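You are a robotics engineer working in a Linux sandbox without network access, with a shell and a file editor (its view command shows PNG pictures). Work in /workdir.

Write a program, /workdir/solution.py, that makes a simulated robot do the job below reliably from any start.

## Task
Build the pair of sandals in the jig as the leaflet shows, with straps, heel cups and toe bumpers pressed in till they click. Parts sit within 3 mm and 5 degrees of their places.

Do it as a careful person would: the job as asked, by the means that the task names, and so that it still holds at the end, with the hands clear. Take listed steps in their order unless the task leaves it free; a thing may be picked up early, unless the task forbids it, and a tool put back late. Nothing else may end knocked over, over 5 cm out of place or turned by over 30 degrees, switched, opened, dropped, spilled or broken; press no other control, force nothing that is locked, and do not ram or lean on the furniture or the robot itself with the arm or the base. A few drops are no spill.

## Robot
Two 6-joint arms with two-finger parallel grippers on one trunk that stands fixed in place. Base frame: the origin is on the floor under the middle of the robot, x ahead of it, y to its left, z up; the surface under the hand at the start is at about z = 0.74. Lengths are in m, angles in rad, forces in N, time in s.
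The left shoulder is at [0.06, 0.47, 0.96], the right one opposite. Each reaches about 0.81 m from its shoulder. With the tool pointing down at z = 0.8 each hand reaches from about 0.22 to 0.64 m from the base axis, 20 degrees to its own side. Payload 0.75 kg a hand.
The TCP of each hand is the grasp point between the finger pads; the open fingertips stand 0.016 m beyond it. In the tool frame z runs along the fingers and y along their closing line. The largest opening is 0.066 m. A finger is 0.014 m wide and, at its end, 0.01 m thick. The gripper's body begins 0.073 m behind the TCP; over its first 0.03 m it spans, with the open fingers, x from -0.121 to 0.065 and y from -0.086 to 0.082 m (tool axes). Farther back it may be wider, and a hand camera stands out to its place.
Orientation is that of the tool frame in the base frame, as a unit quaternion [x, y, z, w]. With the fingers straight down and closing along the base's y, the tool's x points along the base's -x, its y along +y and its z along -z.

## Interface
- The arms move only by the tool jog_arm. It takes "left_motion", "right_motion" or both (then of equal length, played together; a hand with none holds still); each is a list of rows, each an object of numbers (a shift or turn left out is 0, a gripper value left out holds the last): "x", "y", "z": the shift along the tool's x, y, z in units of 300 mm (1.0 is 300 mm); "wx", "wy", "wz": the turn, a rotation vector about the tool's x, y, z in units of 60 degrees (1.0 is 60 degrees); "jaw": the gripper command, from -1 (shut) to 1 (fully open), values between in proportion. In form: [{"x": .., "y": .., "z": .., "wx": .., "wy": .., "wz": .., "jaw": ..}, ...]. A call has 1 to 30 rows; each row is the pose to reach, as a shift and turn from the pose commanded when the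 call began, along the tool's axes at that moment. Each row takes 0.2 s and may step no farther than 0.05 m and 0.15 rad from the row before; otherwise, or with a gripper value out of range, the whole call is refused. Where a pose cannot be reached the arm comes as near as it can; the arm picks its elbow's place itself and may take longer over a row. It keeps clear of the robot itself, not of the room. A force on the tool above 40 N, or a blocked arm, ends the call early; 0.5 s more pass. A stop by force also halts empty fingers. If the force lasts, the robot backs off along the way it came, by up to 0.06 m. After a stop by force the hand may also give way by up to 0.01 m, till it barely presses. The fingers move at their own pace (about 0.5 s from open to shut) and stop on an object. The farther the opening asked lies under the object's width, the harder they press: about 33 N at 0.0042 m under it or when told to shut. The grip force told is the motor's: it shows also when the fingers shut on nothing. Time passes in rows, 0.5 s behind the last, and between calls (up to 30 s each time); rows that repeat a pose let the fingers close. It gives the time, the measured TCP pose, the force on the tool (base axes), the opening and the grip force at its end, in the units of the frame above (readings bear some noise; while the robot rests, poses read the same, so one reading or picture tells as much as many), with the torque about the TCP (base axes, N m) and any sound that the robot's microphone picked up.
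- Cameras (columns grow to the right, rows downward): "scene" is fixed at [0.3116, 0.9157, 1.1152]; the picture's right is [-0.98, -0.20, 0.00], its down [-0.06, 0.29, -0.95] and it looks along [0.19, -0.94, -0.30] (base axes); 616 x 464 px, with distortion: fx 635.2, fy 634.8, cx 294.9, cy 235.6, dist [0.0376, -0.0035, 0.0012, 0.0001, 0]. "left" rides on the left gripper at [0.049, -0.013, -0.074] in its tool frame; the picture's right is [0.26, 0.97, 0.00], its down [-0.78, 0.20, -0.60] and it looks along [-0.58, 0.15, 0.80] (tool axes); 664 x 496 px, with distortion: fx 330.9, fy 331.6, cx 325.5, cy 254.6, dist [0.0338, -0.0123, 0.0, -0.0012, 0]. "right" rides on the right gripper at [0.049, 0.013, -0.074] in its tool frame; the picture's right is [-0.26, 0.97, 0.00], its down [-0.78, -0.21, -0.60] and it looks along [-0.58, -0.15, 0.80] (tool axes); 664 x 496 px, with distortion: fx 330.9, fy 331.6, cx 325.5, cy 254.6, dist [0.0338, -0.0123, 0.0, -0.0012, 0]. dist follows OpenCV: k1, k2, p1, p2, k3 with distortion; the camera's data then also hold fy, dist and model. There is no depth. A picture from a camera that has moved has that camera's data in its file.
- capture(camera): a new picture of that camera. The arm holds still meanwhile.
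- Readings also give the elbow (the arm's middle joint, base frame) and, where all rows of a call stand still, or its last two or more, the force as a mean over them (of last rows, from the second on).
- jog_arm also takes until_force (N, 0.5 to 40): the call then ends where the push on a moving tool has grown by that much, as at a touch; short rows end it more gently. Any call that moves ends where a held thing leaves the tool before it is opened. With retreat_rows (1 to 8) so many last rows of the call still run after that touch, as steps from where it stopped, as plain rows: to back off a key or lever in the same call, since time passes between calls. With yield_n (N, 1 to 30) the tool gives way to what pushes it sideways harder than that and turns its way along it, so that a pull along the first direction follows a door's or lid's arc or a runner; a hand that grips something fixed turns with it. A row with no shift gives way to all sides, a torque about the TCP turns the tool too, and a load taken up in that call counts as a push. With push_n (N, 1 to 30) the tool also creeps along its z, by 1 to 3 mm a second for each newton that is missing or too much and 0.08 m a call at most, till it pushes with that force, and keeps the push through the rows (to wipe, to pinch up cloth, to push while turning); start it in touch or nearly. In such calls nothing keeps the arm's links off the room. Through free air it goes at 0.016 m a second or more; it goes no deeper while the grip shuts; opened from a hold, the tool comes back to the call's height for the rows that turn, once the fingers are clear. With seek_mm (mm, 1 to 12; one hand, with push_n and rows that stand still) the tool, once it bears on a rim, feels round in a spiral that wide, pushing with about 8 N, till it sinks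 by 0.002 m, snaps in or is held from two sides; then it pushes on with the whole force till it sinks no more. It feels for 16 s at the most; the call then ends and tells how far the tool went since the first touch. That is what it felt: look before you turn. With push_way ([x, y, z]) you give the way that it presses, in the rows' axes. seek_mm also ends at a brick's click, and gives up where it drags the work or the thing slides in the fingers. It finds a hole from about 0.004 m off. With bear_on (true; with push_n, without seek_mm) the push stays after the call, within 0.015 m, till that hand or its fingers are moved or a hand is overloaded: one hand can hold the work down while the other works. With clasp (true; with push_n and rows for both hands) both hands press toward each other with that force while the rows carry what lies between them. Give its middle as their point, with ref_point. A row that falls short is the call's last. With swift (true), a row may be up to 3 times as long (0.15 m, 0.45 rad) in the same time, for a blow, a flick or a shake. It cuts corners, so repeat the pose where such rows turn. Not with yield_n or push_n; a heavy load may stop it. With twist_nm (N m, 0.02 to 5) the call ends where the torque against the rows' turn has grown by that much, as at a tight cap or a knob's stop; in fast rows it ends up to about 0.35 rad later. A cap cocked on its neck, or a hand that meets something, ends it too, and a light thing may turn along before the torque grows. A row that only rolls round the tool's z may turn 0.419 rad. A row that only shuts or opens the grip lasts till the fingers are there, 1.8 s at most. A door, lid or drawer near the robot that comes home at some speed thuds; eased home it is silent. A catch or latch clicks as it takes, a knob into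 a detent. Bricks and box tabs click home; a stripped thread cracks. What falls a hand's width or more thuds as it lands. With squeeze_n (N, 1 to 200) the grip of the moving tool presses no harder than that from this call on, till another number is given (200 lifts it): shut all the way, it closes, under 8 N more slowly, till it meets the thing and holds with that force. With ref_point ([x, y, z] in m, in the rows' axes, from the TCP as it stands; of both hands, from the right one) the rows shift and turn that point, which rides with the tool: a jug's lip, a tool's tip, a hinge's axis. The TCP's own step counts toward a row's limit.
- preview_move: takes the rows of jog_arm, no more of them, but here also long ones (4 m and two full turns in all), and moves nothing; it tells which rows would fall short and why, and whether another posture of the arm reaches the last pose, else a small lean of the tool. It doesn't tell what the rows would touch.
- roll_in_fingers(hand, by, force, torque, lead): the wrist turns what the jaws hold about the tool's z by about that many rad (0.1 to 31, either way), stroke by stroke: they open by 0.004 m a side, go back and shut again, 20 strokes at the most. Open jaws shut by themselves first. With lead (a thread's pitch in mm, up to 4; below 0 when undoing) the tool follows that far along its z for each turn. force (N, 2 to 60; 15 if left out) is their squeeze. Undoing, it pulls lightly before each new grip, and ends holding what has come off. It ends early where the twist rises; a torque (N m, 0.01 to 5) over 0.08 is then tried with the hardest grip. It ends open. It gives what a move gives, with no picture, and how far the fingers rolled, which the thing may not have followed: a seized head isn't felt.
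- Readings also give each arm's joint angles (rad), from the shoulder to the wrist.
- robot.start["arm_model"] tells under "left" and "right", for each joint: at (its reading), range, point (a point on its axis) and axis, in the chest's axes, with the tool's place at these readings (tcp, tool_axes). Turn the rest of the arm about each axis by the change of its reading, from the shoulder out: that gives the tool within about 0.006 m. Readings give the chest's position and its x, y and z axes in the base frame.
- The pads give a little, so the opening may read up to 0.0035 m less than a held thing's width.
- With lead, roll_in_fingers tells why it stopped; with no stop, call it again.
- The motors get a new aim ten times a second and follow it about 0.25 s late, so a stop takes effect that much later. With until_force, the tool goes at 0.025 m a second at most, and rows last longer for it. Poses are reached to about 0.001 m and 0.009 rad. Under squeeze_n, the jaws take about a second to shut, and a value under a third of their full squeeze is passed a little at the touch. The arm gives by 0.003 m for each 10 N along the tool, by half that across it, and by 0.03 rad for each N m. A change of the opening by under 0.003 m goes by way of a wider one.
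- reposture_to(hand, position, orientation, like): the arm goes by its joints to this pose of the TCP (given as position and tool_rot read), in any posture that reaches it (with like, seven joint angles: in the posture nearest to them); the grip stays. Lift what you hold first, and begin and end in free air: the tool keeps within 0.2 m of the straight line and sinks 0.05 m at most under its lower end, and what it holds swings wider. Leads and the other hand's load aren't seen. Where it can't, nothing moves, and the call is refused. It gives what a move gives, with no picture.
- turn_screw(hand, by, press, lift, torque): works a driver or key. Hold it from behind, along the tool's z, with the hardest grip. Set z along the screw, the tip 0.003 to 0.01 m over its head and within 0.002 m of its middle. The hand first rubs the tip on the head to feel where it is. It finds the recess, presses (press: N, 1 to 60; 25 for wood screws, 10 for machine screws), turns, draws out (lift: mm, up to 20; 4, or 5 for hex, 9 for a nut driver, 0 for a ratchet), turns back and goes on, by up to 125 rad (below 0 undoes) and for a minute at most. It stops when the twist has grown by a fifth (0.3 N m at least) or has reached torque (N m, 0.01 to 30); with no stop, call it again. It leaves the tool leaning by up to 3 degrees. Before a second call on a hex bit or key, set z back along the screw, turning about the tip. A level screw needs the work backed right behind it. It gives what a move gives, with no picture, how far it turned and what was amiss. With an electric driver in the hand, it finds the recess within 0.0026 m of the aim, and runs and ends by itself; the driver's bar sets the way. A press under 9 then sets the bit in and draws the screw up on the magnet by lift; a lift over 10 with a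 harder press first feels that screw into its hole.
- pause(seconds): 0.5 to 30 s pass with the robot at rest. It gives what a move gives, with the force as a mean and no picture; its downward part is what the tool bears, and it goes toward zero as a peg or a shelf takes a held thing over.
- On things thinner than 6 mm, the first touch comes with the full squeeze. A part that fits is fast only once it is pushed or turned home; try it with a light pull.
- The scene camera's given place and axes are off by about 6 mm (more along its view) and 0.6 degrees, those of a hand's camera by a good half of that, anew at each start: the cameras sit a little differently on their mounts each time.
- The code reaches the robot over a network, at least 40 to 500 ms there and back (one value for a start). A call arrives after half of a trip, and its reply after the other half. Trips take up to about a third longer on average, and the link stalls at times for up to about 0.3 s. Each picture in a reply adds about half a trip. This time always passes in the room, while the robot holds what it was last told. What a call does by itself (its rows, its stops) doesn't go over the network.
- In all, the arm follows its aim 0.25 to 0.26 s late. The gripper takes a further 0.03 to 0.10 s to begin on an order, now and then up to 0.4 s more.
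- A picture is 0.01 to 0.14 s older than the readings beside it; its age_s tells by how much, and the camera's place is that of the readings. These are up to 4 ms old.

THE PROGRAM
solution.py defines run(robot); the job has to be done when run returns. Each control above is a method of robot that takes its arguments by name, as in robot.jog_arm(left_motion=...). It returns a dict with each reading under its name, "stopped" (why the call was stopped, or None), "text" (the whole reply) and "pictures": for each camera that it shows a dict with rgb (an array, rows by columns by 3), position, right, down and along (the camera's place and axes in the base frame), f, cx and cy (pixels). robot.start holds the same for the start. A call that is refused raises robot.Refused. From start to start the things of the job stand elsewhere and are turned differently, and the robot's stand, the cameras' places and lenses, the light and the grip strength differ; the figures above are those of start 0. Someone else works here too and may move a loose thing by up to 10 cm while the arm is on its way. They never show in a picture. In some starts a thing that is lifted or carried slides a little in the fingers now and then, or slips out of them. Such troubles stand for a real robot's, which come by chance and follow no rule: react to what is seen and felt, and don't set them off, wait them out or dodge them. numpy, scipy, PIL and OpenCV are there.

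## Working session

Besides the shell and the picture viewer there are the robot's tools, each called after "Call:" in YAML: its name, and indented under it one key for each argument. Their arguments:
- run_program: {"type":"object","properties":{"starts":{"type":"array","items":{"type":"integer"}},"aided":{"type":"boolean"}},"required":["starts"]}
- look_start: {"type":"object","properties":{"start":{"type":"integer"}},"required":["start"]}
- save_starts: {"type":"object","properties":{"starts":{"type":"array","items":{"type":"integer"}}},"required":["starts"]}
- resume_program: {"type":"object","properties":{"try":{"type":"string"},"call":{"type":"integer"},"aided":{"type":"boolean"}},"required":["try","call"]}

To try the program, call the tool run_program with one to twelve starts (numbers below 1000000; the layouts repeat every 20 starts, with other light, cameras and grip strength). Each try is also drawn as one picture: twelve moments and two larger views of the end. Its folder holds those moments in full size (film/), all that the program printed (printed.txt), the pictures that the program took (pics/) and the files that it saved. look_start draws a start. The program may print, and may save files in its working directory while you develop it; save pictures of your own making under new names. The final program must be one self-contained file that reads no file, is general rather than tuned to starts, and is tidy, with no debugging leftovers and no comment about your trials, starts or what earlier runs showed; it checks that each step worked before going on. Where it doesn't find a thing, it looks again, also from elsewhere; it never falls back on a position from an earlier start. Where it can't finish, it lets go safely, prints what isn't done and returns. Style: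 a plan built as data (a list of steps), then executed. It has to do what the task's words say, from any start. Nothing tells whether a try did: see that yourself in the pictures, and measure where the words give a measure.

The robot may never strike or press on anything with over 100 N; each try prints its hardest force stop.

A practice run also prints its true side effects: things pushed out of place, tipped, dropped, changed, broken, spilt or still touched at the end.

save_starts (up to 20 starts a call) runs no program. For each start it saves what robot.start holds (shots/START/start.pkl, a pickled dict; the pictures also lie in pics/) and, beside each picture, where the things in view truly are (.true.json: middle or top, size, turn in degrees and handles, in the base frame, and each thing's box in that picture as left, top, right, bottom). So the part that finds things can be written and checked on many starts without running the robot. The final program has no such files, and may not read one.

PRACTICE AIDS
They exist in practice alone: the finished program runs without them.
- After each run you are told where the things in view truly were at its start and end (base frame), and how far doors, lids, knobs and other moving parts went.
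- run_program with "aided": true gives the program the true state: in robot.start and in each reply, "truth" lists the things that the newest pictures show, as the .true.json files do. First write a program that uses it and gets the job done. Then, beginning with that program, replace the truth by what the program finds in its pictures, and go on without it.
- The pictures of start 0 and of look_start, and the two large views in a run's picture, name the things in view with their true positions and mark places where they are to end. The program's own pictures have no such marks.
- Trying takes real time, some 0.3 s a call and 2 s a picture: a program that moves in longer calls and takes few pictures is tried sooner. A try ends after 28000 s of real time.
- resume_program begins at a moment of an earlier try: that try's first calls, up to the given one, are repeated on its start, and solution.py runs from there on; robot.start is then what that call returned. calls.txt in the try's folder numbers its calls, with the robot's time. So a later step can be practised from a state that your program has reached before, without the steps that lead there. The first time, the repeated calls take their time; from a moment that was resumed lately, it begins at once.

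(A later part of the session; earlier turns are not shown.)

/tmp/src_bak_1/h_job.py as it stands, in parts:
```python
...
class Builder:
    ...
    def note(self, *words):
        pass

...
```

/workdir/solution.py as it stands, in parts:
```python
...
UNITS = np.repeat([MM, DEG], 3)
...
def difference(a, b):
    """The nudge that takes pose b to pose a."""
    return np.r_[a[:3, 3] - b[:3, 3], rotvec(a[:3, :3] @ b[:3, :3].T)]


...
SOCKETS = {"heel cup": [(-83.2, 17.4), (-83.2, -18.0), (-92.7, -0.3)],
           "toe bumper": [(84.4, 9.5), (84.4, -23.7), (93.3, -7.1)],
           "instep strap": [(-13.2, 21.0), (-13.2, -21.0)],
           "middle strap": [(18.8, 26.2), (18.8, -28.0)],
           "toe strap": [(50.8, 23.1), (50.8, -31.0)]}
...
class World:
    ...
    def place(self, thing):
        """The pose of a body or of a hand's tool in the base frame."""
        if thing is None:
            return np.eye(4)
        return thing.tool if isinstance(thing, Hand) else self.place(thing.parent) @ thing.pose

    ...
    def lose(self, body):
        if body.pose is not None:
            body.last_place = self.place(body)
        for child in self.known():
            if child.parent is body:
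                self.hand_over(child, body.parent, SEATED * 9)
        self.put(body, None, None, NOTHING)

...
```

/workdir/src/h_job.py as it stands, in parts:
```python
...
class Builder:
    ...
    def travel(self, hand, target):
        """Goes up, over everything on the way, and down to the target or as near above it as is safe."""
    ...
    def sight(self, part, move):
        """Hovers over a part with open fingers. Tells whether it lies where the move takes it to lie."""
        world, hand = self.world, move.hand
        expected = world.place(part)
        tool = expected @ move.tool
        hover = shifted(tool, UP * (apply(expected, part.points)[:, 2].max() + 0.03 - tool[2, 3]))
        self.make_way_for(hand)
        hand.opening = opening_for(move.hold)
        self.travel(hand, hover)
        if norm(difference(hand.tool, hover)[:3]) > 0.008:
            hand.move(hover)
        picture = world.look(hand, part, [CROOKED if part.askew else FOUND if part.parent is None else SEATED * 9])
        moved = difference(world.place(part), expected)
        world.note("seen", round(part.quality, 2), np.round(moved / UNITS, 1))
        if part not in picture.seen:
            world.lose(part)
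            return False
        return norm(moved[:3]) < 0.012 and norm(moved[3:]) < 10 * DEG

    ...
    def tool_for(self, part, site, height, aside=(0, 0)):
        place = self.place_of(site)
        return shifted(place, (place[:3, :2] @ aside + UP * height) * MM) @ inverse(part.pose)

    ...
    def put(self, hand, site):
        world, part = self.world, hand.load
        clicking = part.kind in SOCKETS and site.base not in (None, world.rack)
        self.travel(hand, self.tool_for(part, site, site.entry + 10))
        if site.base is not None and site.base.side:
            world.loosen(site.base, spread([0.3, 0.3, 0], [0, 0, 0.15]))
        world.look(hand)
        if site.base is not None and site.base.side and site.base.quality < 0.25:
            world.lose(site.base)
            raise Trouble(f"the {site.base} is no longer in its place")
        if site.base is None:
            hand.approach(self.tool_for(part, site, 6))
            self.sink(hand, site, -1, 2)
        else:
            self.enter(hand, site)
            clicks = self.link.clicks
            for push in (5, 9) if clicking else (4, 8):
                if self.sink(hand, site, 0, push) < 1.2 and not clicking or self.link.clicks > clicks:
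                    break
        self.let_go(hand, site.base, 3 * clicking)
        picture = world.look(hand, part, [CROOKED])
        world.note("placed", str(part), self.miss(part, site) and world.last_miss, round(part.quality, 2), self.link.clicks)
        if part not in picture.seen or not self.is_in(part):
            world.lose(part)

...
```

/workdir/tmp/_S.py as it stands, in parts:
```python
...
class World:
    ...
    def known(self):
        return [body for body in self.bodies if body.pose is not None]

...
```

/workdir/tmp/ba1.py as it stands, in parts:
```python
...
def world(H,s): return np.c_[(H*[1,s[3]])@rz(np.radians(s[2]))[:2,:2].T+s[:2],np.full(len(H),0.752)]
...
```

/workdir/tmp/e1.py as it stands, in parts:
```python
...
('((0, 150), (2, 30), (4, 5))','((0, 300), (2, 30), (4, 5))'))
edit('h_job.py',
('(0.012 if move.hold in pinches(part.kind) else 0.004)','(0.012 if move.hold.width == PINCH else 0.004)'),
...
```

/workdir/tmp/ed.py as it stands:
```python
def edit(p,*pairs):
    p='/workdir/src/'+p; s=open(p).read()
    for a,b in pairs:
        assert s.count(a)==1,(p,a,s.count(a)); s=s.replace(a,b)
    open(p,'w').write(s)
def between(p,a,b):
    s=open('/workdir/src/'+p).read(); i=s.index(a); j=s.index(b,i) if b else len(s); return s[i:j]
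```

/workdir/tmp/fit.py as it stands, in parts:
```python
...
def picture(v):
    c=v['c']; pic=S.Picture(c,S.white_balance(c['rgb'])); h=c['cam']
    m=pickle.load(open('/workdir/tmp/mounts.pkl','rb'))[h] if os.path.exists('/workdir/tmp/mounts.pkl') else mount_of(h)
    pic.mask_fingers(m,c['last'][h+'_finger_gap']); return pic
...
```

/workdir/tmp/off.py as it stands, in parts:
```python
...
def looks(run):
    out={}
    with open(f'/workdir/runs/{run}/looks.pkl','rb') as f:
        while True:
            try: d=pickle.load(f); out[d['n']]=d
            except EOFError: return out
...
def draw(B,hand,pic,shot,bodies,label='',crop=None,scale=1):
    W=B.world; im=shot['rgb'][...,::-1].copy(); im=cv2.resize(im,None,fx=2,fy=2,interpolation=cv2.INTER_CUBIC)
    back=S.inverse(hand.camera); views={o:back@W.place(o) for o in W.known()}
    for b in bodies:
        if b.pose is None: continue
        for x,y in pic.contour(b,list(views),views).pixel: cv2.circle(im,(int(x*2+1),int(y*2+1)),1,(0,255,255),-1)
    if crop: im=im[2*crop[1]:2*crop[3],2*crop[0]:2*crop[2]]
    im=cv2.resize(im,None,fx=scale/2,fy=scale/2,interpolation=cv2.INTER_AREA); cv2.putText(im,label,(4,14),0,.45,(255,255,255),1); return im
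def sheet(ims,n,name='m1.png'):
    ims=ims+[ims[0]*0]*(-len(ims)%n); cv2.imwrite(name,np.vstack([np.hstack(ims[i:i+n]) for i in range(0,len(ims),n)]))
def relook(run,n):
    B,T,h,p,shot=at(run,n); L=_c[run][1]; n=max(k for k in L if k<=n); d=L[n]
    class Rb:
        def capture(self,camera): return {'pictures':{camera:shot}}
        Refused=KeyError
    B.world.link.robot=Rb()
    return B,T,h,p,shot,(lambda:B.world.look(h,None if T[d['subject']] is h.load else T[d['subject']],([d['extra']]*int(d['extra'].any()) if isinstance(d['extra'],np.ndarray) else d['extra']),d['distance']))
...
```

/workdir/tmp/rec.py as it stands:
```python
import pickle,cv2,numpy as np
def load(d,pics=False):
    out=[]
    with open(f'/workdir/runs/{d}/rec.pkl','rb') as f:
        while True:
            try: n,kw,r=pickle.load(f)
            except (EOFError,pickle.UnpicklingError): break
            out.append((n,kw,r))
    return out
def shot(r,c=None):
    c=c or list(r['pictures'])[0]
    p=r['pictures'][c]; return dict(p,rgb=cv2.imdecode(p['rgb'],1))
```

```bash
cd /workdir && grep -n -B14 -A6 "no longer in its place" runs/029_start70/log.txt | cut -c1-220; cat dev.py | head -80; cat tmp/sum.py
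```

```text
107-[204] == STEP check 1
108-[209] check left heel cushion True 0.85
109-[209] check left shank True 0.63
110-[209] check left ball cushion True 0.96
111-[209] == STEP check -1
112-[214] check right heel cushion True 0.85
113-[214] check right shank True 0.71
114-[214] check right ball cushion True 0.87
115-[214] == STEP fit footbed -1
116-[214] plan right footbed right [-26.   0.   8.  54.   0.   0.] (10, 0) cost 1 start 0 end 1 site 0 1 
117-[217] seen 0.96 [-0.5  1.6 -0.  -0.  -0.  -0.3]
118-[218] reach [ 0.1 -0.3 -0.2 -0.2 -0.1 -0.1]
119-[219] gap 0.054 0.054
120-[220] held 0.93 [ 0.7  0.1  0.   0.1 -0.  -0.3]
121:Trouble: the right outsole is no longer in its place.
122-[227] sink -1 2 [-1.  -0.2 -0.7  0.1  0.2 -0.3] 0
123-[229] placed right footbed [-1.1 -0.4 -0.8  0.1 -0.2 -0.4] 0.96 0
124-[234] examine right outsole 0.8 [ 0.2  0.1 -0.3 -0.4 -0.2 -0.1]
125-[236] examine right outsole 0.82 [-0.5 -0.7  0.   0.3 -0.   0.3]
126-[236] located right outsole True [ 0.4711 -0.1176  0.7453] [-0.  0. -1.]
127-[240] examine right footbed 0.95 [-0.4  0.2  0.1 -0.   0.1 -0.1]


# ================= development harness (not part of the final program)
import pickle as _pk, time as _tm, sys as _sys, os as _os, traceback as _tb
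_INJECT = @INJECT@
_RESUME = @RESUME@


class _Rec:
    def __init__(self, robot):
        self._r, self.start, self.Refused, self.n, self.t, self.pics = robot, robot.start, robot.Refused, 0, 0, 0
        self.f, self.last, self.truth = open("rec.pkl", "wb"), robot.start, robot.start.get("truth")
        self._dump("start", {}, robot.start)

    def _dump(self, name, kw, r):
        r = dict(r)
        if r.get("pictures"):
            r["pictures"] = {c: dict(p, rgb=cv2.imencode(".png", p["rgb"], [cv2.IMWRITE_PNG_COMPRESSION, 1])[1]) for c, p in r["pictures"].items()}
        _pk.dump((name, kw, r), self.f); self.f.flush()

    def __getattr__(self, name):
        def call(**kw):
            r = getattr(self._r, name)(**kw)
            self.n += 1; self.t = r.get("time", self.t); self.pics += name == "capture"
            self.last = r if name != "capture" else self.last
            if r.get("stopped") or r.get("heard") or "out of reach" in r["text"]:
                print(f"   !! [{self.n}]", r.get("stopped"), r.get("heard"), "REACH" * ("out of reach" in r["text"]), r.get("left_contact_force"), r.get("right_contact_force"))
            self._dump(name, kw, r)
            return r
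        return call


def _note(self, *words):
    print(f"[{self.link.robot.n}]", *[round(w, 4 if w < 0.07 else 2) if isinstance(w, float) else w for w in words], flush=True)


World.note = _note
_name = lambda t: None if t is None else t.name if isinstance(t, Hand) else str(t)


def _state(w):
    return dict(cov=w.covariance.copy(), clicks=w.link.clicks, hands={h.name: dict({k: v for k, v in vars(h).items() if k not in ("link", "load")}, load=_name(h.load)) for h in w.hands.values()},
                bodies={str(x): (_name(x.parent), x.pose, x.askew, x.last_place) for x in w.bodies})


def _restore(w, st):
    things = {None: None, **{h.name: h for h in w.hands.values()}, **{str(x): x for x in w.bodies}}
    w.covariance, w.link.clicks = st["cov"].copy(), st["clicks"]
    for h in w.hands.values():
        vars(h).update(st["hands"][h.name]); h.load = things[h.load]; h.trim = h.trim.copy()
    for x in w.bodies:
        parent, x.pose, x.askew, x.last_place = st["bodies"][str(x)]; x.parent = things[parent]
    return things


_look, _do, _send, _run = World.look, Builder.do, Hand.send, run
_looks, _drops, _rng = [], {}, np.random.default_rng()


def _look2(self, hand, subject=None, extra=(), distance=0.2):
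    _pk.dump(dict(n=self.link.robot.n + 1, before=_state(self), hand=hand.name, subject=_name(subject), extra=extra, distance=distance,
                  caller=_sys._getframe(1).f_code.co_name), _looks[0])
    _looks[0].flush()
    return _look(self, hand, subject, extra, distance)


def _do2(self, step):
    self.world.note("== STEP", step.action, *[a for a in step.arguments if not isinstance(a, dict)])
    return _do(self, step)


def _send2(self, rows, openings=()):
    name = str(self.load)
    if self.load is not None and name in _drops and len(rows) > 2:
        _drops[name] -= 1
        if _drops[name] < 0:
            del _drops[name]
            rows, load, self.load = rows[:_rng.integers(1, len(rows) + 1)], self.load, None
            print("   !! INJECT", name)
            _send(self, rows + [rows[-1]] * 5, [0] * len(rows) + [min(OPEN, self.gap + 0.012)] * 3)
# per step: calls, reaches, hovers, blocked, sounds, presses
import sys,re,glob
for f in sorted(sum([glob.glob(f'/workdir/runs/{a}*/log.txt') for a in sys.argv[1:]],[])):
    out=[]
    for b in open(f).read().split('== STEP ')[1:]:
        name=b.split('\n')[0].split(); c=lambda w:len(re.findall(w,b))
        if name[0] not in('fit','check'): continue
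        t=''.join(w[:2] for w in name[1:-1] or ['CHECK'])+('L' if name[-1]=='1' else 'R')
        x=[f'{k}{c(w)}' for k,w,m in (('r',r'\] reach',2),('h',r'\] hover',2),('B',r'\] blocked',0),('pop','None pop',0),('P',r'\] press',0),('plan',r'\] plan',1),('loc',r'\] located',0),('T','Trouble',0),('INJ','INJECT',0),('F','force on',0),('R','REACH',0),('miss',r'check .* False',0)) if c(w)>m]
        if x: out.append(t+':'+','.join(x))
    print(f.split('/')[-2],*out)
```

```bash
cd /workdir && cat tmp/off.py | head -70; ls runs/029_start70 | head
```

```text
"""offline helper: S module with dev state restore"""
import sys,pickle,re; sys.path[:0]=['/workdir/tmp','/workdir']
import rec,build,numpy as np,cv2
S=build.load(); np.set_printoptions(suppress=True,precision=3,linewidth=200)
dev=open('/workdir/dev.py').read()
exec(dev[dev.index('_name = lambda'):dev.index('_look, _do')],S.__dict__)
S.World.note=lambda s,*a: print(*[tuple(np.round(np.hstack([np.ravel(v) for v in x[:1]]),0).tolist()) if isinstance(x,S.Hold) else x for x in a])
def looks(run):
    out={}
    with open(f'/workdir/runs/{run}/looks.pkl','rb') as f:
        while True:
            try: d=pickle.load(f); out[d['n']]=d
            except EOFError: return out
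_c={}
def at(run,n):
    if run not in _c: _c.clear(); _c[run]=(rec.load(run),looks(run))
    R,L=_c[run]
    class Rb: start=R[0][2]
    B=S.Builder(Rb); n=max(k for k in L if k<=n); things=S._restore(B.world,L[n]['before'])
    hand=things[L[n]['hand']]; shot=rec.shot(R[n][2])
    pic=S.Picture(shot,hand.gains if hand.gains is not None else S.white_balance(shot['rgb'])); pic.mask_fingers(hand.mount,hand.gap)
    return B,things,hand,pic,shot
def draw(B,hand,pic,shot,bodies,label='',crop=None,scale=1):
    W=B.world; im=shot['rgb'][...,::-1].copy(); im=cv2.resize(im,None,fx=2,fy=2,interpolation=cv2.INTER_CUBIC)
    back=S.inverse(hand.camera); views={o:back@W.place(o) for o in W.known()}
    for b in bodies:
        if b.pose is None: continue
        for x,y in pic.contour(b,list(views),views).pixel: cv2.circle(im,(int(x*2+1),int(y*2+1)),1,(0,255,255),-1)
    if crop: im=im[2*crop[1]:2*crop[3],2*crop[0]:2*crop[2]]
    im=cv2.resize(im,None,fx=scale/2,fy=scale/2,interpolation=cv2.INTER_AREA); cv2.putText(im,label,(4,14),0,.45,(255,255,255),1); return im
def sheet(ims,n,name='m1.png'):
    ims=ims+[ims[0]*0]*(-len(ims)%n); cv2.imwrite(name,np.vstack([np.hstack(ims[i:i+n]) for i in range(0,len(ims),n)]))
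def relook(run,n):
    B,T,h,p,shot=at(run,n); L=_c[run][1]; n=max(k for k in L if k<=n); d=L[n]
    class Rb:
        def capture(self,camera): return {'pictures':{camera:shot}}
        Refused=KeyError
    B.world.link.robot=Rb()
    return B,T,h,p,shot,(lambda:B.world.look(h,None if T[d['subject']] is h.load else T[d['subject']],([d['extra']]*int(d['extra'].any()) if isinstance(d['extra'],np.ndarray) else d['extra']),d['distance']))
def state(run,n,L=None):
    L=L or looks(run)
    class Rb: start=pickle.load(open('/workdir/runs/023_start0/rec.pkl','rb'))[2]
    global _B
    if '_B' not in globals(): _B=S.Builder(Rb)
    n=max(k for k in L if k<=n); return _B,S._restore(_B.world,L[n]['before'])
calls.txt
film
film.png
log.txt
looks.pkl
pics
printed.txt
rec.pkl
solution.py
```

```bash
cd /workdir/tmp && cat > q1.py <<'E'
from off import *
L=looks('029_start70'); ns=[k for k in L if 219<=k<=226]; print(ns,[L[k]['caller'] for k in ns])
n=[k for k in ns if L[k]['caller']=='put'][0]
B,T,h,p,shot,go=relook('029_start70',n)
a=draw(B,h,p,shot,B.world.known(),'before')
pic=go()
print({str(b):round(b.quality,2) for b in B.world.known() if b.side==-1 or not b.side},[str(b) for b in pic.seen])
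b=draw(B,h,pic,shot,[T['right outsole']],'after')
sheet([a,b],2)
E
OMP_NUM_THREADS=1 python q1.py
```

```text
[220, 223, 225] ['pick', 'put', 'put']
{'jig': 0.79, 'rack': 0.75, 'right outsole': 0.23, 'right footbed': 0.91, 'right shank': 0, 'right heel cushion': 0.87, 'right ball cushion': 0, 'right heel cup': 0.81, 'right toe bumper': 0.91, 'right instep strap': 0, 'right middle strap': 0, 'right toe strap': 0} ['right toe bumper', 'left outsole', 'right heel cup', 'rack', 'right heel cushion', 'jig', 'right footbed']
```

View /workdir/tmp/m1.png

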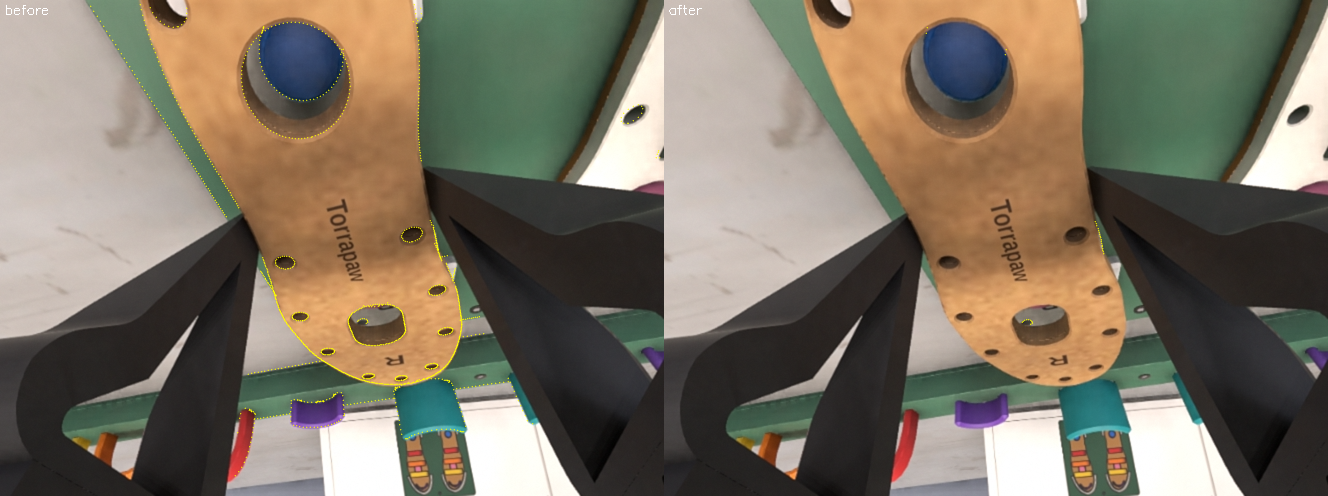

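```bash
cd /workdir && rm -rf tmp/src_029 && cp -r src tmp/src_029 && cd tmp && python - <<'E'
from ed import edit
edit('h_job.py',
("""        clicking = part.kind in SOCKETS and site.base not in (None, world.rack)
        self.travel(hand, self.tool_for(part, site, site.entry + 10))
        if site.base is not None and site.base.side:
""","""        on_sole = site.base not in (None, world.rack, world.jig)
        clicking, covering = on_sole and part.kind in SOCKETS, part.kind == "footbed"
        self.travel(hand, self.tool_for(part, site, site.entry + 10))
        if on_sole:
"""),
("""        if site.base is not None and site.base.side and site.base.quality < 0.25:
""","""        if on_sole and not covering and site.base.quality < 0.25:
"""),
("""        moved = difference(world.place(part), expected)
        world.note("seen", round(part.quality, 2), np.round(moved / UNITS, 1))
        if part not in picture.seen:
            world.lose(part)
            return False
""","""        world.note("seen", round(part.quality, 2), np.round(difference(world.place(part), expected) / UNITS, 1))
        if part not in picture.seen:
            world.lose(part)
            return False
        moved = difference(world.place(part), expected)
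"""))
E
cd .. && python mk.py final && awk 'length>120{print FILENAME": "FNR": "length}' solution.py | wc -l && awk 'length>128{print FNR": "length": "$0}' solution.py | cut -c1-260; grep -n "UNITS\|note\|last_miss" solution.py
```

```text
1850 lines
31
228: 575: SOLE = curve([(-100.88, -0.12), (-97.97, 10.72), (-90.61, 18.9), (-79.82, 23.55), (-66.0, 25.54), (-50.02, 25.66), (-34.94, 25.51), (-19.92, 26.85), (-4.81, 29.28), (8.12, 31.8), (19.99, 33.0), (34.95, 32.05), (50.0, 30.17), (64.97, 25.5), (79.82, 18
370: 131: FINGER = [(8.9, 0.47, 16.5), (-1.0, 0.02, 15.3), (19.2, 25.2, -37.0), (-26.1, 6.9, -55.0), (24.0, 5.0, -48.0), (24.0, 75.0, -48.0)]
1204: 134:         holds += [Hold((x, y, (height - PEG) / 2), height + PEG, 0, SPARE_COST, roll) for x, y in pegs_of(kind) for roll in (90, -90)]
1321: 135:             costs += [cost * part.holds(apply(tool, points[(points[:, 2] > -0.035) & (points[:, 0] < 0.011)])).sum() for tool in tools]
15:UNITS = np.repeat([MM, DEG], 3)
```

```bash
cd /workdir && cat build.py params.json; sed -n '/the things of the job/,/^def pegs_of/p' solution.py
```

```text
import glob,sys,types
sys.path.insert(0,'/workdir')
import params
def source(upto='z',P=None,nd=2):
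    return params.fill(''.join(open(f).read() for f in sorted(glob.glob('/workdir/src/*.py')) if f.split('/')[-1][0]<=upto),P or params.P,nd)
def load(upto='z',P=None):
    m=types.ModuleType('S'); src=source(upto,P,6); open('/workdir/tmp/_S.py','w').write(src); exec(compile(src,'/workdir/tmp/_S.py','exec'),m.__dict__); return m
{"sole": [[-100.8840860475977, -0.12158734729561219], [-97.96576131371778, 10.719324175699068], [-90.61113349144472, 18.903852270853044], [-79.81839993384081, 23.545680354283686], [-66.00313726121173, 25.538676592350214], [-50.02230758197201, 25.661897726459426], [-34.942428538440446, 25.506313647237125], [-19.921090436234234, 26.84843685169085], [-4.814911833234285, 29.281542397365005], [8.118289578196132, 31.80492834824059], [19.994299196563496, 33.00017770212558], [34.94894033705866, 32.04766109556793], [50.00404188852094, 30.168077017998534], [64.9700812636985, 25.49573728054918], [79.82034320938506, 18.847687613208763], [91.70911684796347, 10.57016727661361], [99.13669688084632, 0.5819920367585126], [102.17400133874624, -9.102712437039624], [99.0420037273198, -20.242241681639584], [90.34510754171554, -29.05188323203878], [78.12726335412383, -33.96593048869053], [62.93792868380558, -36.71248737781682], [47.95389829242293, -37.79021286332025], [33.087929928955276, -36.59926977882181], [18.141934509125548, -34.636776213120385], [5.047810093809483, -30.54841439493183], [-9.93167054952078, -28.084656105448108], [-27.976693498238905, -26.22261956068781], [-46.84965256558623, -24.93224588455377], [-64.93614340062275, -26.023279519229344], [-79.73920477855893, -23.990083101013422], [-90.56369911481718, -19.481001976601032], [-97.91629552616521, -11.173641205638571]], "heel": [-64.1564159155239, -0.20797674253060291], "shank": [-15.204369846246445, -0.0010335874494229857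], "ball": [36.796010799686336, -2.58931845873107], "ballr": 10.319775574123838, "cuph": [[-83.2, 17.4], [-83.2, -18.0], [-92.7, -0.3]], "bumh": [[84.4, 9.5], [84.4, -23.7], [93.3, -7.1]], "insh": [[-13.2, 21.0], [-13.2, -21.0]], "midh": [[18.8, 26.2], [18.8, -28.0]], "toeh": [[50.8, 23.1], [50.8, -31.0]], "hole": 6.350737640691622, "tread": 5.0, "solebev": 0.01, "bedbev": 0.09557801081096144, "nest": [-0.9235907626122555, 62.240328496376215], "plate": [243.91172177048054, 235.9090104865739, 5.364324007565106], "plater": 8.12467705775228, "ribgap": 0.8942118498864036, "ribw": 9.072857044713272, "ribh": 7.074908594558574, "ribbev": 1.7476888071759513, "ribends": [-59.40405777200667, 53.02871227479278], "rack": [840.7012044435513, 39.35215136097961, 22.789951746909583], "rackr": 4.0, "rackbev": 0.6, "slots": [43.091864676348116, 126.18181688178676, 209.2385934930596, 292.31133974337695, 375.6515977712581], "cupx": -1.249898228369729, "bumx": -0.38271946672162915, "peg": 17.529344471280336, "pegd": 5.595997585969995, "pegbev": 1.4172023948796404, "cup": [[7.883250868102567, 19.740538274261585], [-0.6937463047893815, 13.105403448439079], [-4.221082069332453, 6.511290509144581], [-5.127704120017951, 0]], "cupw": 5.960062367528985, "cuptop": 33.59508214395128, "cupbev": 1.9745199973490957, "bum": [[-5.529562791168233, 18.41422822502895], [1.3175064381288437, 13.474678984840713], [5.120543390019718, 7.435317239541394], [6.584460428239337, 0]], "bumw": 5.848001788730983, "bumtop": 17.78096891428645, "bumbev": 1.2, "ins": [[21.560903238953667, 0.0], [20.94116081254448, 14.570990144567377], [19.229090210185703, 27.652367246594665], [14.149640778680975, 39.17520992344383], [8.24278134549065, 43.544557358087694], [0.0, 44.41944305023953]], "mid": [[27.65577059873685, 0], [26.85622764243809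, 12.521881703150022], [24.190216772504748, 22.926904766383892], [18.854258181357114, 30.059853270781385], [9.541835951661417, 34.099689438770795], [0, 34.80736589169652]], "toe": [[27.81903829480002, 0], [26.79362684585451, 9.860800441726873], [24.850069607561018, 15.955961601907198], [18.358045369245264, 22.416732574155933], [11.161649237167651, 24.773667688326277], [0, 25.481551952592422]], "strapw": [6.614795421660084, 4.787403526698979], "strapbev": 1.1333591104811829, "cushbev": 1.3468711106485465, "shankbev": 1.266716216184134, "shankr": 1.0, "finger": [[8.9, 0.47, 16.5], [-1.0, 0.02, 15.3], [19.2, 25.2, -37], [-26.1, 6.9, -55], [24, 5, -48], [24, 75, -48]], "clear": 0.8239734572483017}# ---------------------------------------------------------------- the things of the job (mm; left sandal, toe to +x)

SOLE = curve([(-100.88, -0.12), (-97.97, 10.72), (-90.61, 18.9), (-79.82, 23.55), (-66.0, 25.54), (-50.02, 25.66), (-34.94, 25.51), (-19.92, 26.85), (-4.81, 29.28), (8.12, 31.8), (19.99, 33.0), (34.95, 32.05), (50.0, 30.17), (64.97, 25.5), (79.82, 18.85), (91.71, 10.57), (99.14, 0.58), (102.17, -9.1), (99.04, -20.24), (90.35, -29.05), (78.13, -33.97), (62.94, -36.71), (47.95, -37.79), (33.09, -36.6), (18.14, -34.64), (5.05, -30.55), (-9.93, -28.08), (-27.98, -26.22), (-46.85, -24.93), (-64.94, -26.02), (-79.74, -23.99), (-90.56, -19.48), (-97.92, -11.17)], closed=True)
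POCKETS = {"heel cushion": (-64.16, -0.21), "shank": (-15.2, 0.0), "ball cushion": (36.8, -2.59)}
INSERTS = {"heel cushion": (22, 22, 11), "shank": (48, 10, 1.0), "ball cushion": (32, 22, 10.32)}
SOCKETS = {"heel cup": [(-83.2, 17.4), (-83.2, -18.0), (-92.7, -0.3)],
           "toe bumper": [(84.4, 9.5), (84.4, -23.7), (93.3, -7.1)],
           "instep strap": [(-13.2, 21.0), (-13.2, -21.0)],
           "middle strap": [(18.8, 26.2), (18.8, -28.0)],
           "toe strap": [(50.8, 23.1), (50.8, -31.0)]}
WALLS = {"heel cup": ([(7.88, 19.74), (-0.69, 13.11), (-4.22, 6.51), (-5.13, 0.0)], 5.96, 33.6),
         "toe bumper": ([(-5.53, 18.41), (1.32, 13.47), (5.12, 7.44), (6.58, 0.0)], 5.85, 17.78)}
ARCHES = {"instep strap": [(21.56, 0.0), (20.94, 14.57), (19.23, 27.65), (14.15, 39.18), (8.24, 43.54), (0.0, 44.42)],
          "middle strap": [(27.66, 0.0), (26.86, 12.52), (24.19, 22.93), (18.85, 30.06), (9.54, 34.1), (0.0, 34.81)],
          "toe strap": [(27.82, 0.0), (26.79, 9.86), (24.85, 15.96), (18.36, 22.42), (11.16, 24.77), (0.0, 25.48)]}
COLOURS = {"outsole": "white", "footbed": "cork", "shank": "black", "heel cushion": "blue", "ball cushion": "pink",
           "heel cup": "teal", "toe bumper": "purple", "instep strap": "red", "middle strap": "orange",
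           "toe strap": "yellow"}
SOLE_HEIGHT, TREAD, PEG = 12.0, 5.0, 17.53
PLATE, NEST = (243.91, 235.91, 5.36), (-0.92, 62.24)
RACK = (840.7, 39.35, 22.79)
RACK_PLACES = dict(zip(SOCKETS, zip((-1.25, -0.38, 0, 0, 0), (43.09, 126.18, 209.24, 292.31, 375.65))))
UPRIGHT = np.eye(3)
TOPPLED = {"heel cushion": [ry(90 * DEG)], "ball cushion": [rx(90 * DEG)], "shank": [rx(90 * DEG)],
           **dict.fromkeys(WALLS, [ry(90 * DEG), ry(-90 * DEG), rx(180 * DEG)]), **dict.fromkeys(ARCHES, [ry(90 * DEG)])}
ACROSS = np.array([[0.0, 0, 1], [1, 0, 0], [0, 1, 0]])


def pegs_of(kind):
```

```bash
cd /workdir && cp solution.py tmp/final_untidy.py && sed -n '/^def pegs_of/,/^def rack_place/p' solution.py; for f in src/*.py; do awk -v f=$f 'length>120 && !/world.note/ {print f":"FNR": "$0}' $f; done | cut -c1-200
```

```text
def pegs_of(kind):
    return np.array(SOCKETS[kind]) - np.mean(SOCKETS[kind], 0)


def pocket(kind):
    length, width, radius = INSERTS[kind]
    return oblong(*POCKETS[kind], length + 0.82, width + 0.82, radius + 0.82 / 2)


def sole_prisms(kind, side):
    flip = [1, side]
    pockets = [name for name in POCKETS if kind == "outsole" or name != "shank"]
    holes = [disc(x, y, 6.35) for places in SOCKETS.values() for x, y in places] + [pocket(name) for name in pockets]
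    holes = [hole * flip for hole in holes]
    if kind == "footbed":
        return [Prism(SOLE * flip, 0, SOLE_HEIGHT, "cork", (0.1, 0.1), holes, hidden=["low"])]
    return [Prism(SOLE * flip, TREAD, SOLE_HEIGHT, "white", (0, 0.01), holes, hidden=["low"]),
            Prism(SOLE * flip, 0, TREAD, "brown", hidden=["low", "high"], doubt=2)]


def part_prisms(kind, side):
    """A part's shape. Its origin is under its middle; that of a pegged part is where the pegs begin."""
    colour = COLOURS[kind]
    if kind in ("outsole", "footbed"):
        return sole_prisms(kind, side)
    if kind in INSERTS:
        height, bevel = (14, 1.27) if kind == "shank" else (20, 1.35)
        return [Prism(oblong(0, 0, *INSERTS[kind]), 0, height, colour, (bevel, bevel), doubt=0.2)]
    if kind in WALLS:
        half, width, height = WALLS[kind]
        body = Prism(band(curve(both_halves(half, 1)), width, True), 0, height, colour, (0, 1.97), doubt=0.2)
    else:
        arch = curve(both_halves(ARCHES[kind], 0))
        outline = band(arch, np.interp(arch[:, 1:], (0, arch[:, 1].max()), (6.61, 4.79)))
        body = Prism(outline, -8, 8, colour, (1.13, 1.13), axes=ACROSS, doubt=0.25)
    return [body] + [Prism(disc(x, y, 5.6), -PEG, 0, "peg", (1.42, 0), doubt=0.15, hidden=["high"])
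                     for x, y in pegs_of(kind)]


def jig_prisms():
    length, width, height = PLATE
    prisms = [Prism(oblong(0, 0, length, width, 8.12), 0, height, "green", (0, 0.5), doubt=0.5)]
    loop = resampled(SOLE)
    outward = unit(np.roll(loop, -8, 0) - np.roll(loop, 8, 0))[:, ::-1] * [1, -1]
    line = loop + outward * (0.89 + 9.07 / 2)
    heel_end, toe_end = (-59.4, 53.03)
    for chosen in (loop[:, 0] < heel_end, loop[:, 0] > toe_end):
        start = np.argmax(chosen & ~np.roll(chosen, 1))
        rib = band(np.roll(line, -start, 0)[:chosen.sum():4], 9.07) + NEST
        prisms += [Prism(rib * [1, side], height, height + 7.07, "grey", (0, 1.75)) for side in (1, -1)]
    return prisms


def rack_prisms():
    length, width, height = RACK
    holes = [disc(x + dx, side * y + dy, 6.35) for kind, (x, y) in RACK_PLACES.items()
             for side in (1, -1) for dx, dy in pegs_of(kind)]
    return [Prism(oblong(0, 0, width, length, 4.0), 0, height, "green", (0, 0.6), holes, doubt=0.5)]


def rack_place(kind, side):
src/b_shapes.py:116:             for name, level, sign, bevel in (("low", self.low, -1, self.bevel[0]), ("high", self.high, 1, self.bevel[1])):
src/b_shapes.py:132:                     add(np.c_[ones * loop[at], levels], ones * normal * np.sign(normal[:2] @ normals[at]), ones * UP, False)
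src/c_models.py:25:            **dict.fromkeys(WALLS, [ry(90 * DEG), ry(-90 * DEG), rx(180 * DEG)]), **dict.fromkeys(ARCHES, [ry(90 * DEG)])}
src/d_picture.py:136:         along, outward = (np.einsum("nij,nj->ni", slopes, v[keep] @ view[:3, :3].T) for v in (edges.tangent, edges.normal))
src/e_arm.py:16: TRIM_DOUBT = np.r_[[0.035] * 3, [0.05] * 3, [0.02] * 4, [0.005] * 3, [0.001] * 3, [0.005] * 3, [0.0006] * 3, [0.002] * 3]
src/e_arm.py:250:             way = [pose(at[:3, 3], self.true_pose(self.angles + change * share)[0][:3, :3]) for at, share in zip(way, shares)]
src/f_world.py:69:             weights = clarity / (contour.doubt ** 2 + 0.3) / (1 + (misses / np.hypot(scale, contour.doubt / 2)) ** 2) ** 2
src/f_world.py:92:         return Contour(points, pixels, across, np.full(count, "black", object), np.zeros(count, bool), np.full(count, 0.3))
src/f_world.py:187:         """Fits a body, if it is in view. Each extra covariance of its pose is drawn on only for a clearly better fit."""
src/f_world.py:204:             covariance = slopes @ self.covariance @ slopes.T + slopes[:, body.slot] @ added @ slopes[:, body.slot].T + FIT_ERROR
src/f_world.py:235:         moved = 1 if hand.looked_from is None else norm(difference(hand.tool, hand.looked_from) * [1, 1, 1, 0.2, 0.2, 0.2])
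src/f_world.py:251:             if norm(np.clip(tip, *body.box) - tip) < distance and body is not subject and not isinstance(body.parent, Hand):
src/f_world.py:284:             scores = cv2.filter2D(like, -1, inside / inside.sum() - 0.8 * ring / ring.sum(), borderType=cv2.BORDER_CONSTANT)
src/g_plan.py:12: WING_PINCHES = [(5.5, 18.6, 28.5, 44, 40), (5.5, 18.6, 28.5, 47, 45), (4.4, 17.8, 30, 44, 80), (2.2, 16.2, 32.5, 45, 130)]
src/g_plan.py:18:          "heel cup": [Hold((7.5, 0, 22), 46, skew, 3 * abs(skew)) for skew in (0, 6, -6)] + [Hold((7.5, 0, 22), 46, 180, 10)]
src/g_plan.py:19:          + [Hold((x, side * y, z), PINCH, side * heading, cost) for side in (1, -1) for x, y, z, heading, cost in WING_PINCHES],
src/g_plan.py:39:         holds += [Hold((x, y, (height - PEG) / 2), height + PEG, 0, SPARE_COST, roll) for x, y in pegs_of(kind) for roll in (90, -90)]
src/g_plan.py:85:             foot = max([world.rack.pose[0, 3] + 0.055] + [apply(world.place(body), body.points)[:, 0].max() for body in but])
src/g_plan.py:98:             self.maps[margin] = (cv2.dilate if margin > 0 else cv2.erode)(self.maps[0], np.ones((2 * abs(margin) + 1,) * 2))
src/g_plan.py:133:     """Where a part may be put down on its way: in its slot of the rack, or any way round on a free spot of the bench."""
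src/g_plan.py:151:     tools = np.array([frame @ pose(axes=attitude(0, tilt * DEG)) @ pose(-PAD - UP * shallow * MM) for tilt, shallow in LEANS])
src/g_plan.py:156:             costs += [cost * part.holds(apply(tool, points[(points[:, 2] > -0.035) & (points[:, 0] < 0.011)])).sum() for tool in tools]
src/g_plan.py:164:     own = np.hstack([tools[hold][1] + 25 * (hand.side != part.side) + 30 * setbacks[part, hand, hold] for hand, hold in ways])
src/g_plan.py:187:     return totals[best], Move(hand, hold, before @ inverse(after), after @ tools[hold][0][grasp % len(LEANS)], sites[site])
src/g_plan.py:203:     """The tool pose that has a point of the tool on a spot, as near to a heading and a tilt (degrees) as the arm allows."""
src/h_job.py:91:                     world.put(world.rack, None, world.jig.pose @ pose([0.18, 0, 0]), spread([15, 15, 0.05], [0.02, 0.02, 2]))
src/h_job.py:155:             elif world.search(picture, hand, part, (x - 0.07, x + 0.07, y - 0.07, y + 0.07), [world.place(part), *hints]):
src/h_job.py:452:                 costs = tool_costs(hand, relief, tools, hand.load_width + FINGER_PLAY, 0.03) + [site.cost for site in sites]
src/h_job.py:457:                 hand.move(shifted(hand.tool, -UP * max(relief.room(apply(world.place(part), part.points)), 0)), SLOW, 1.5)
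```

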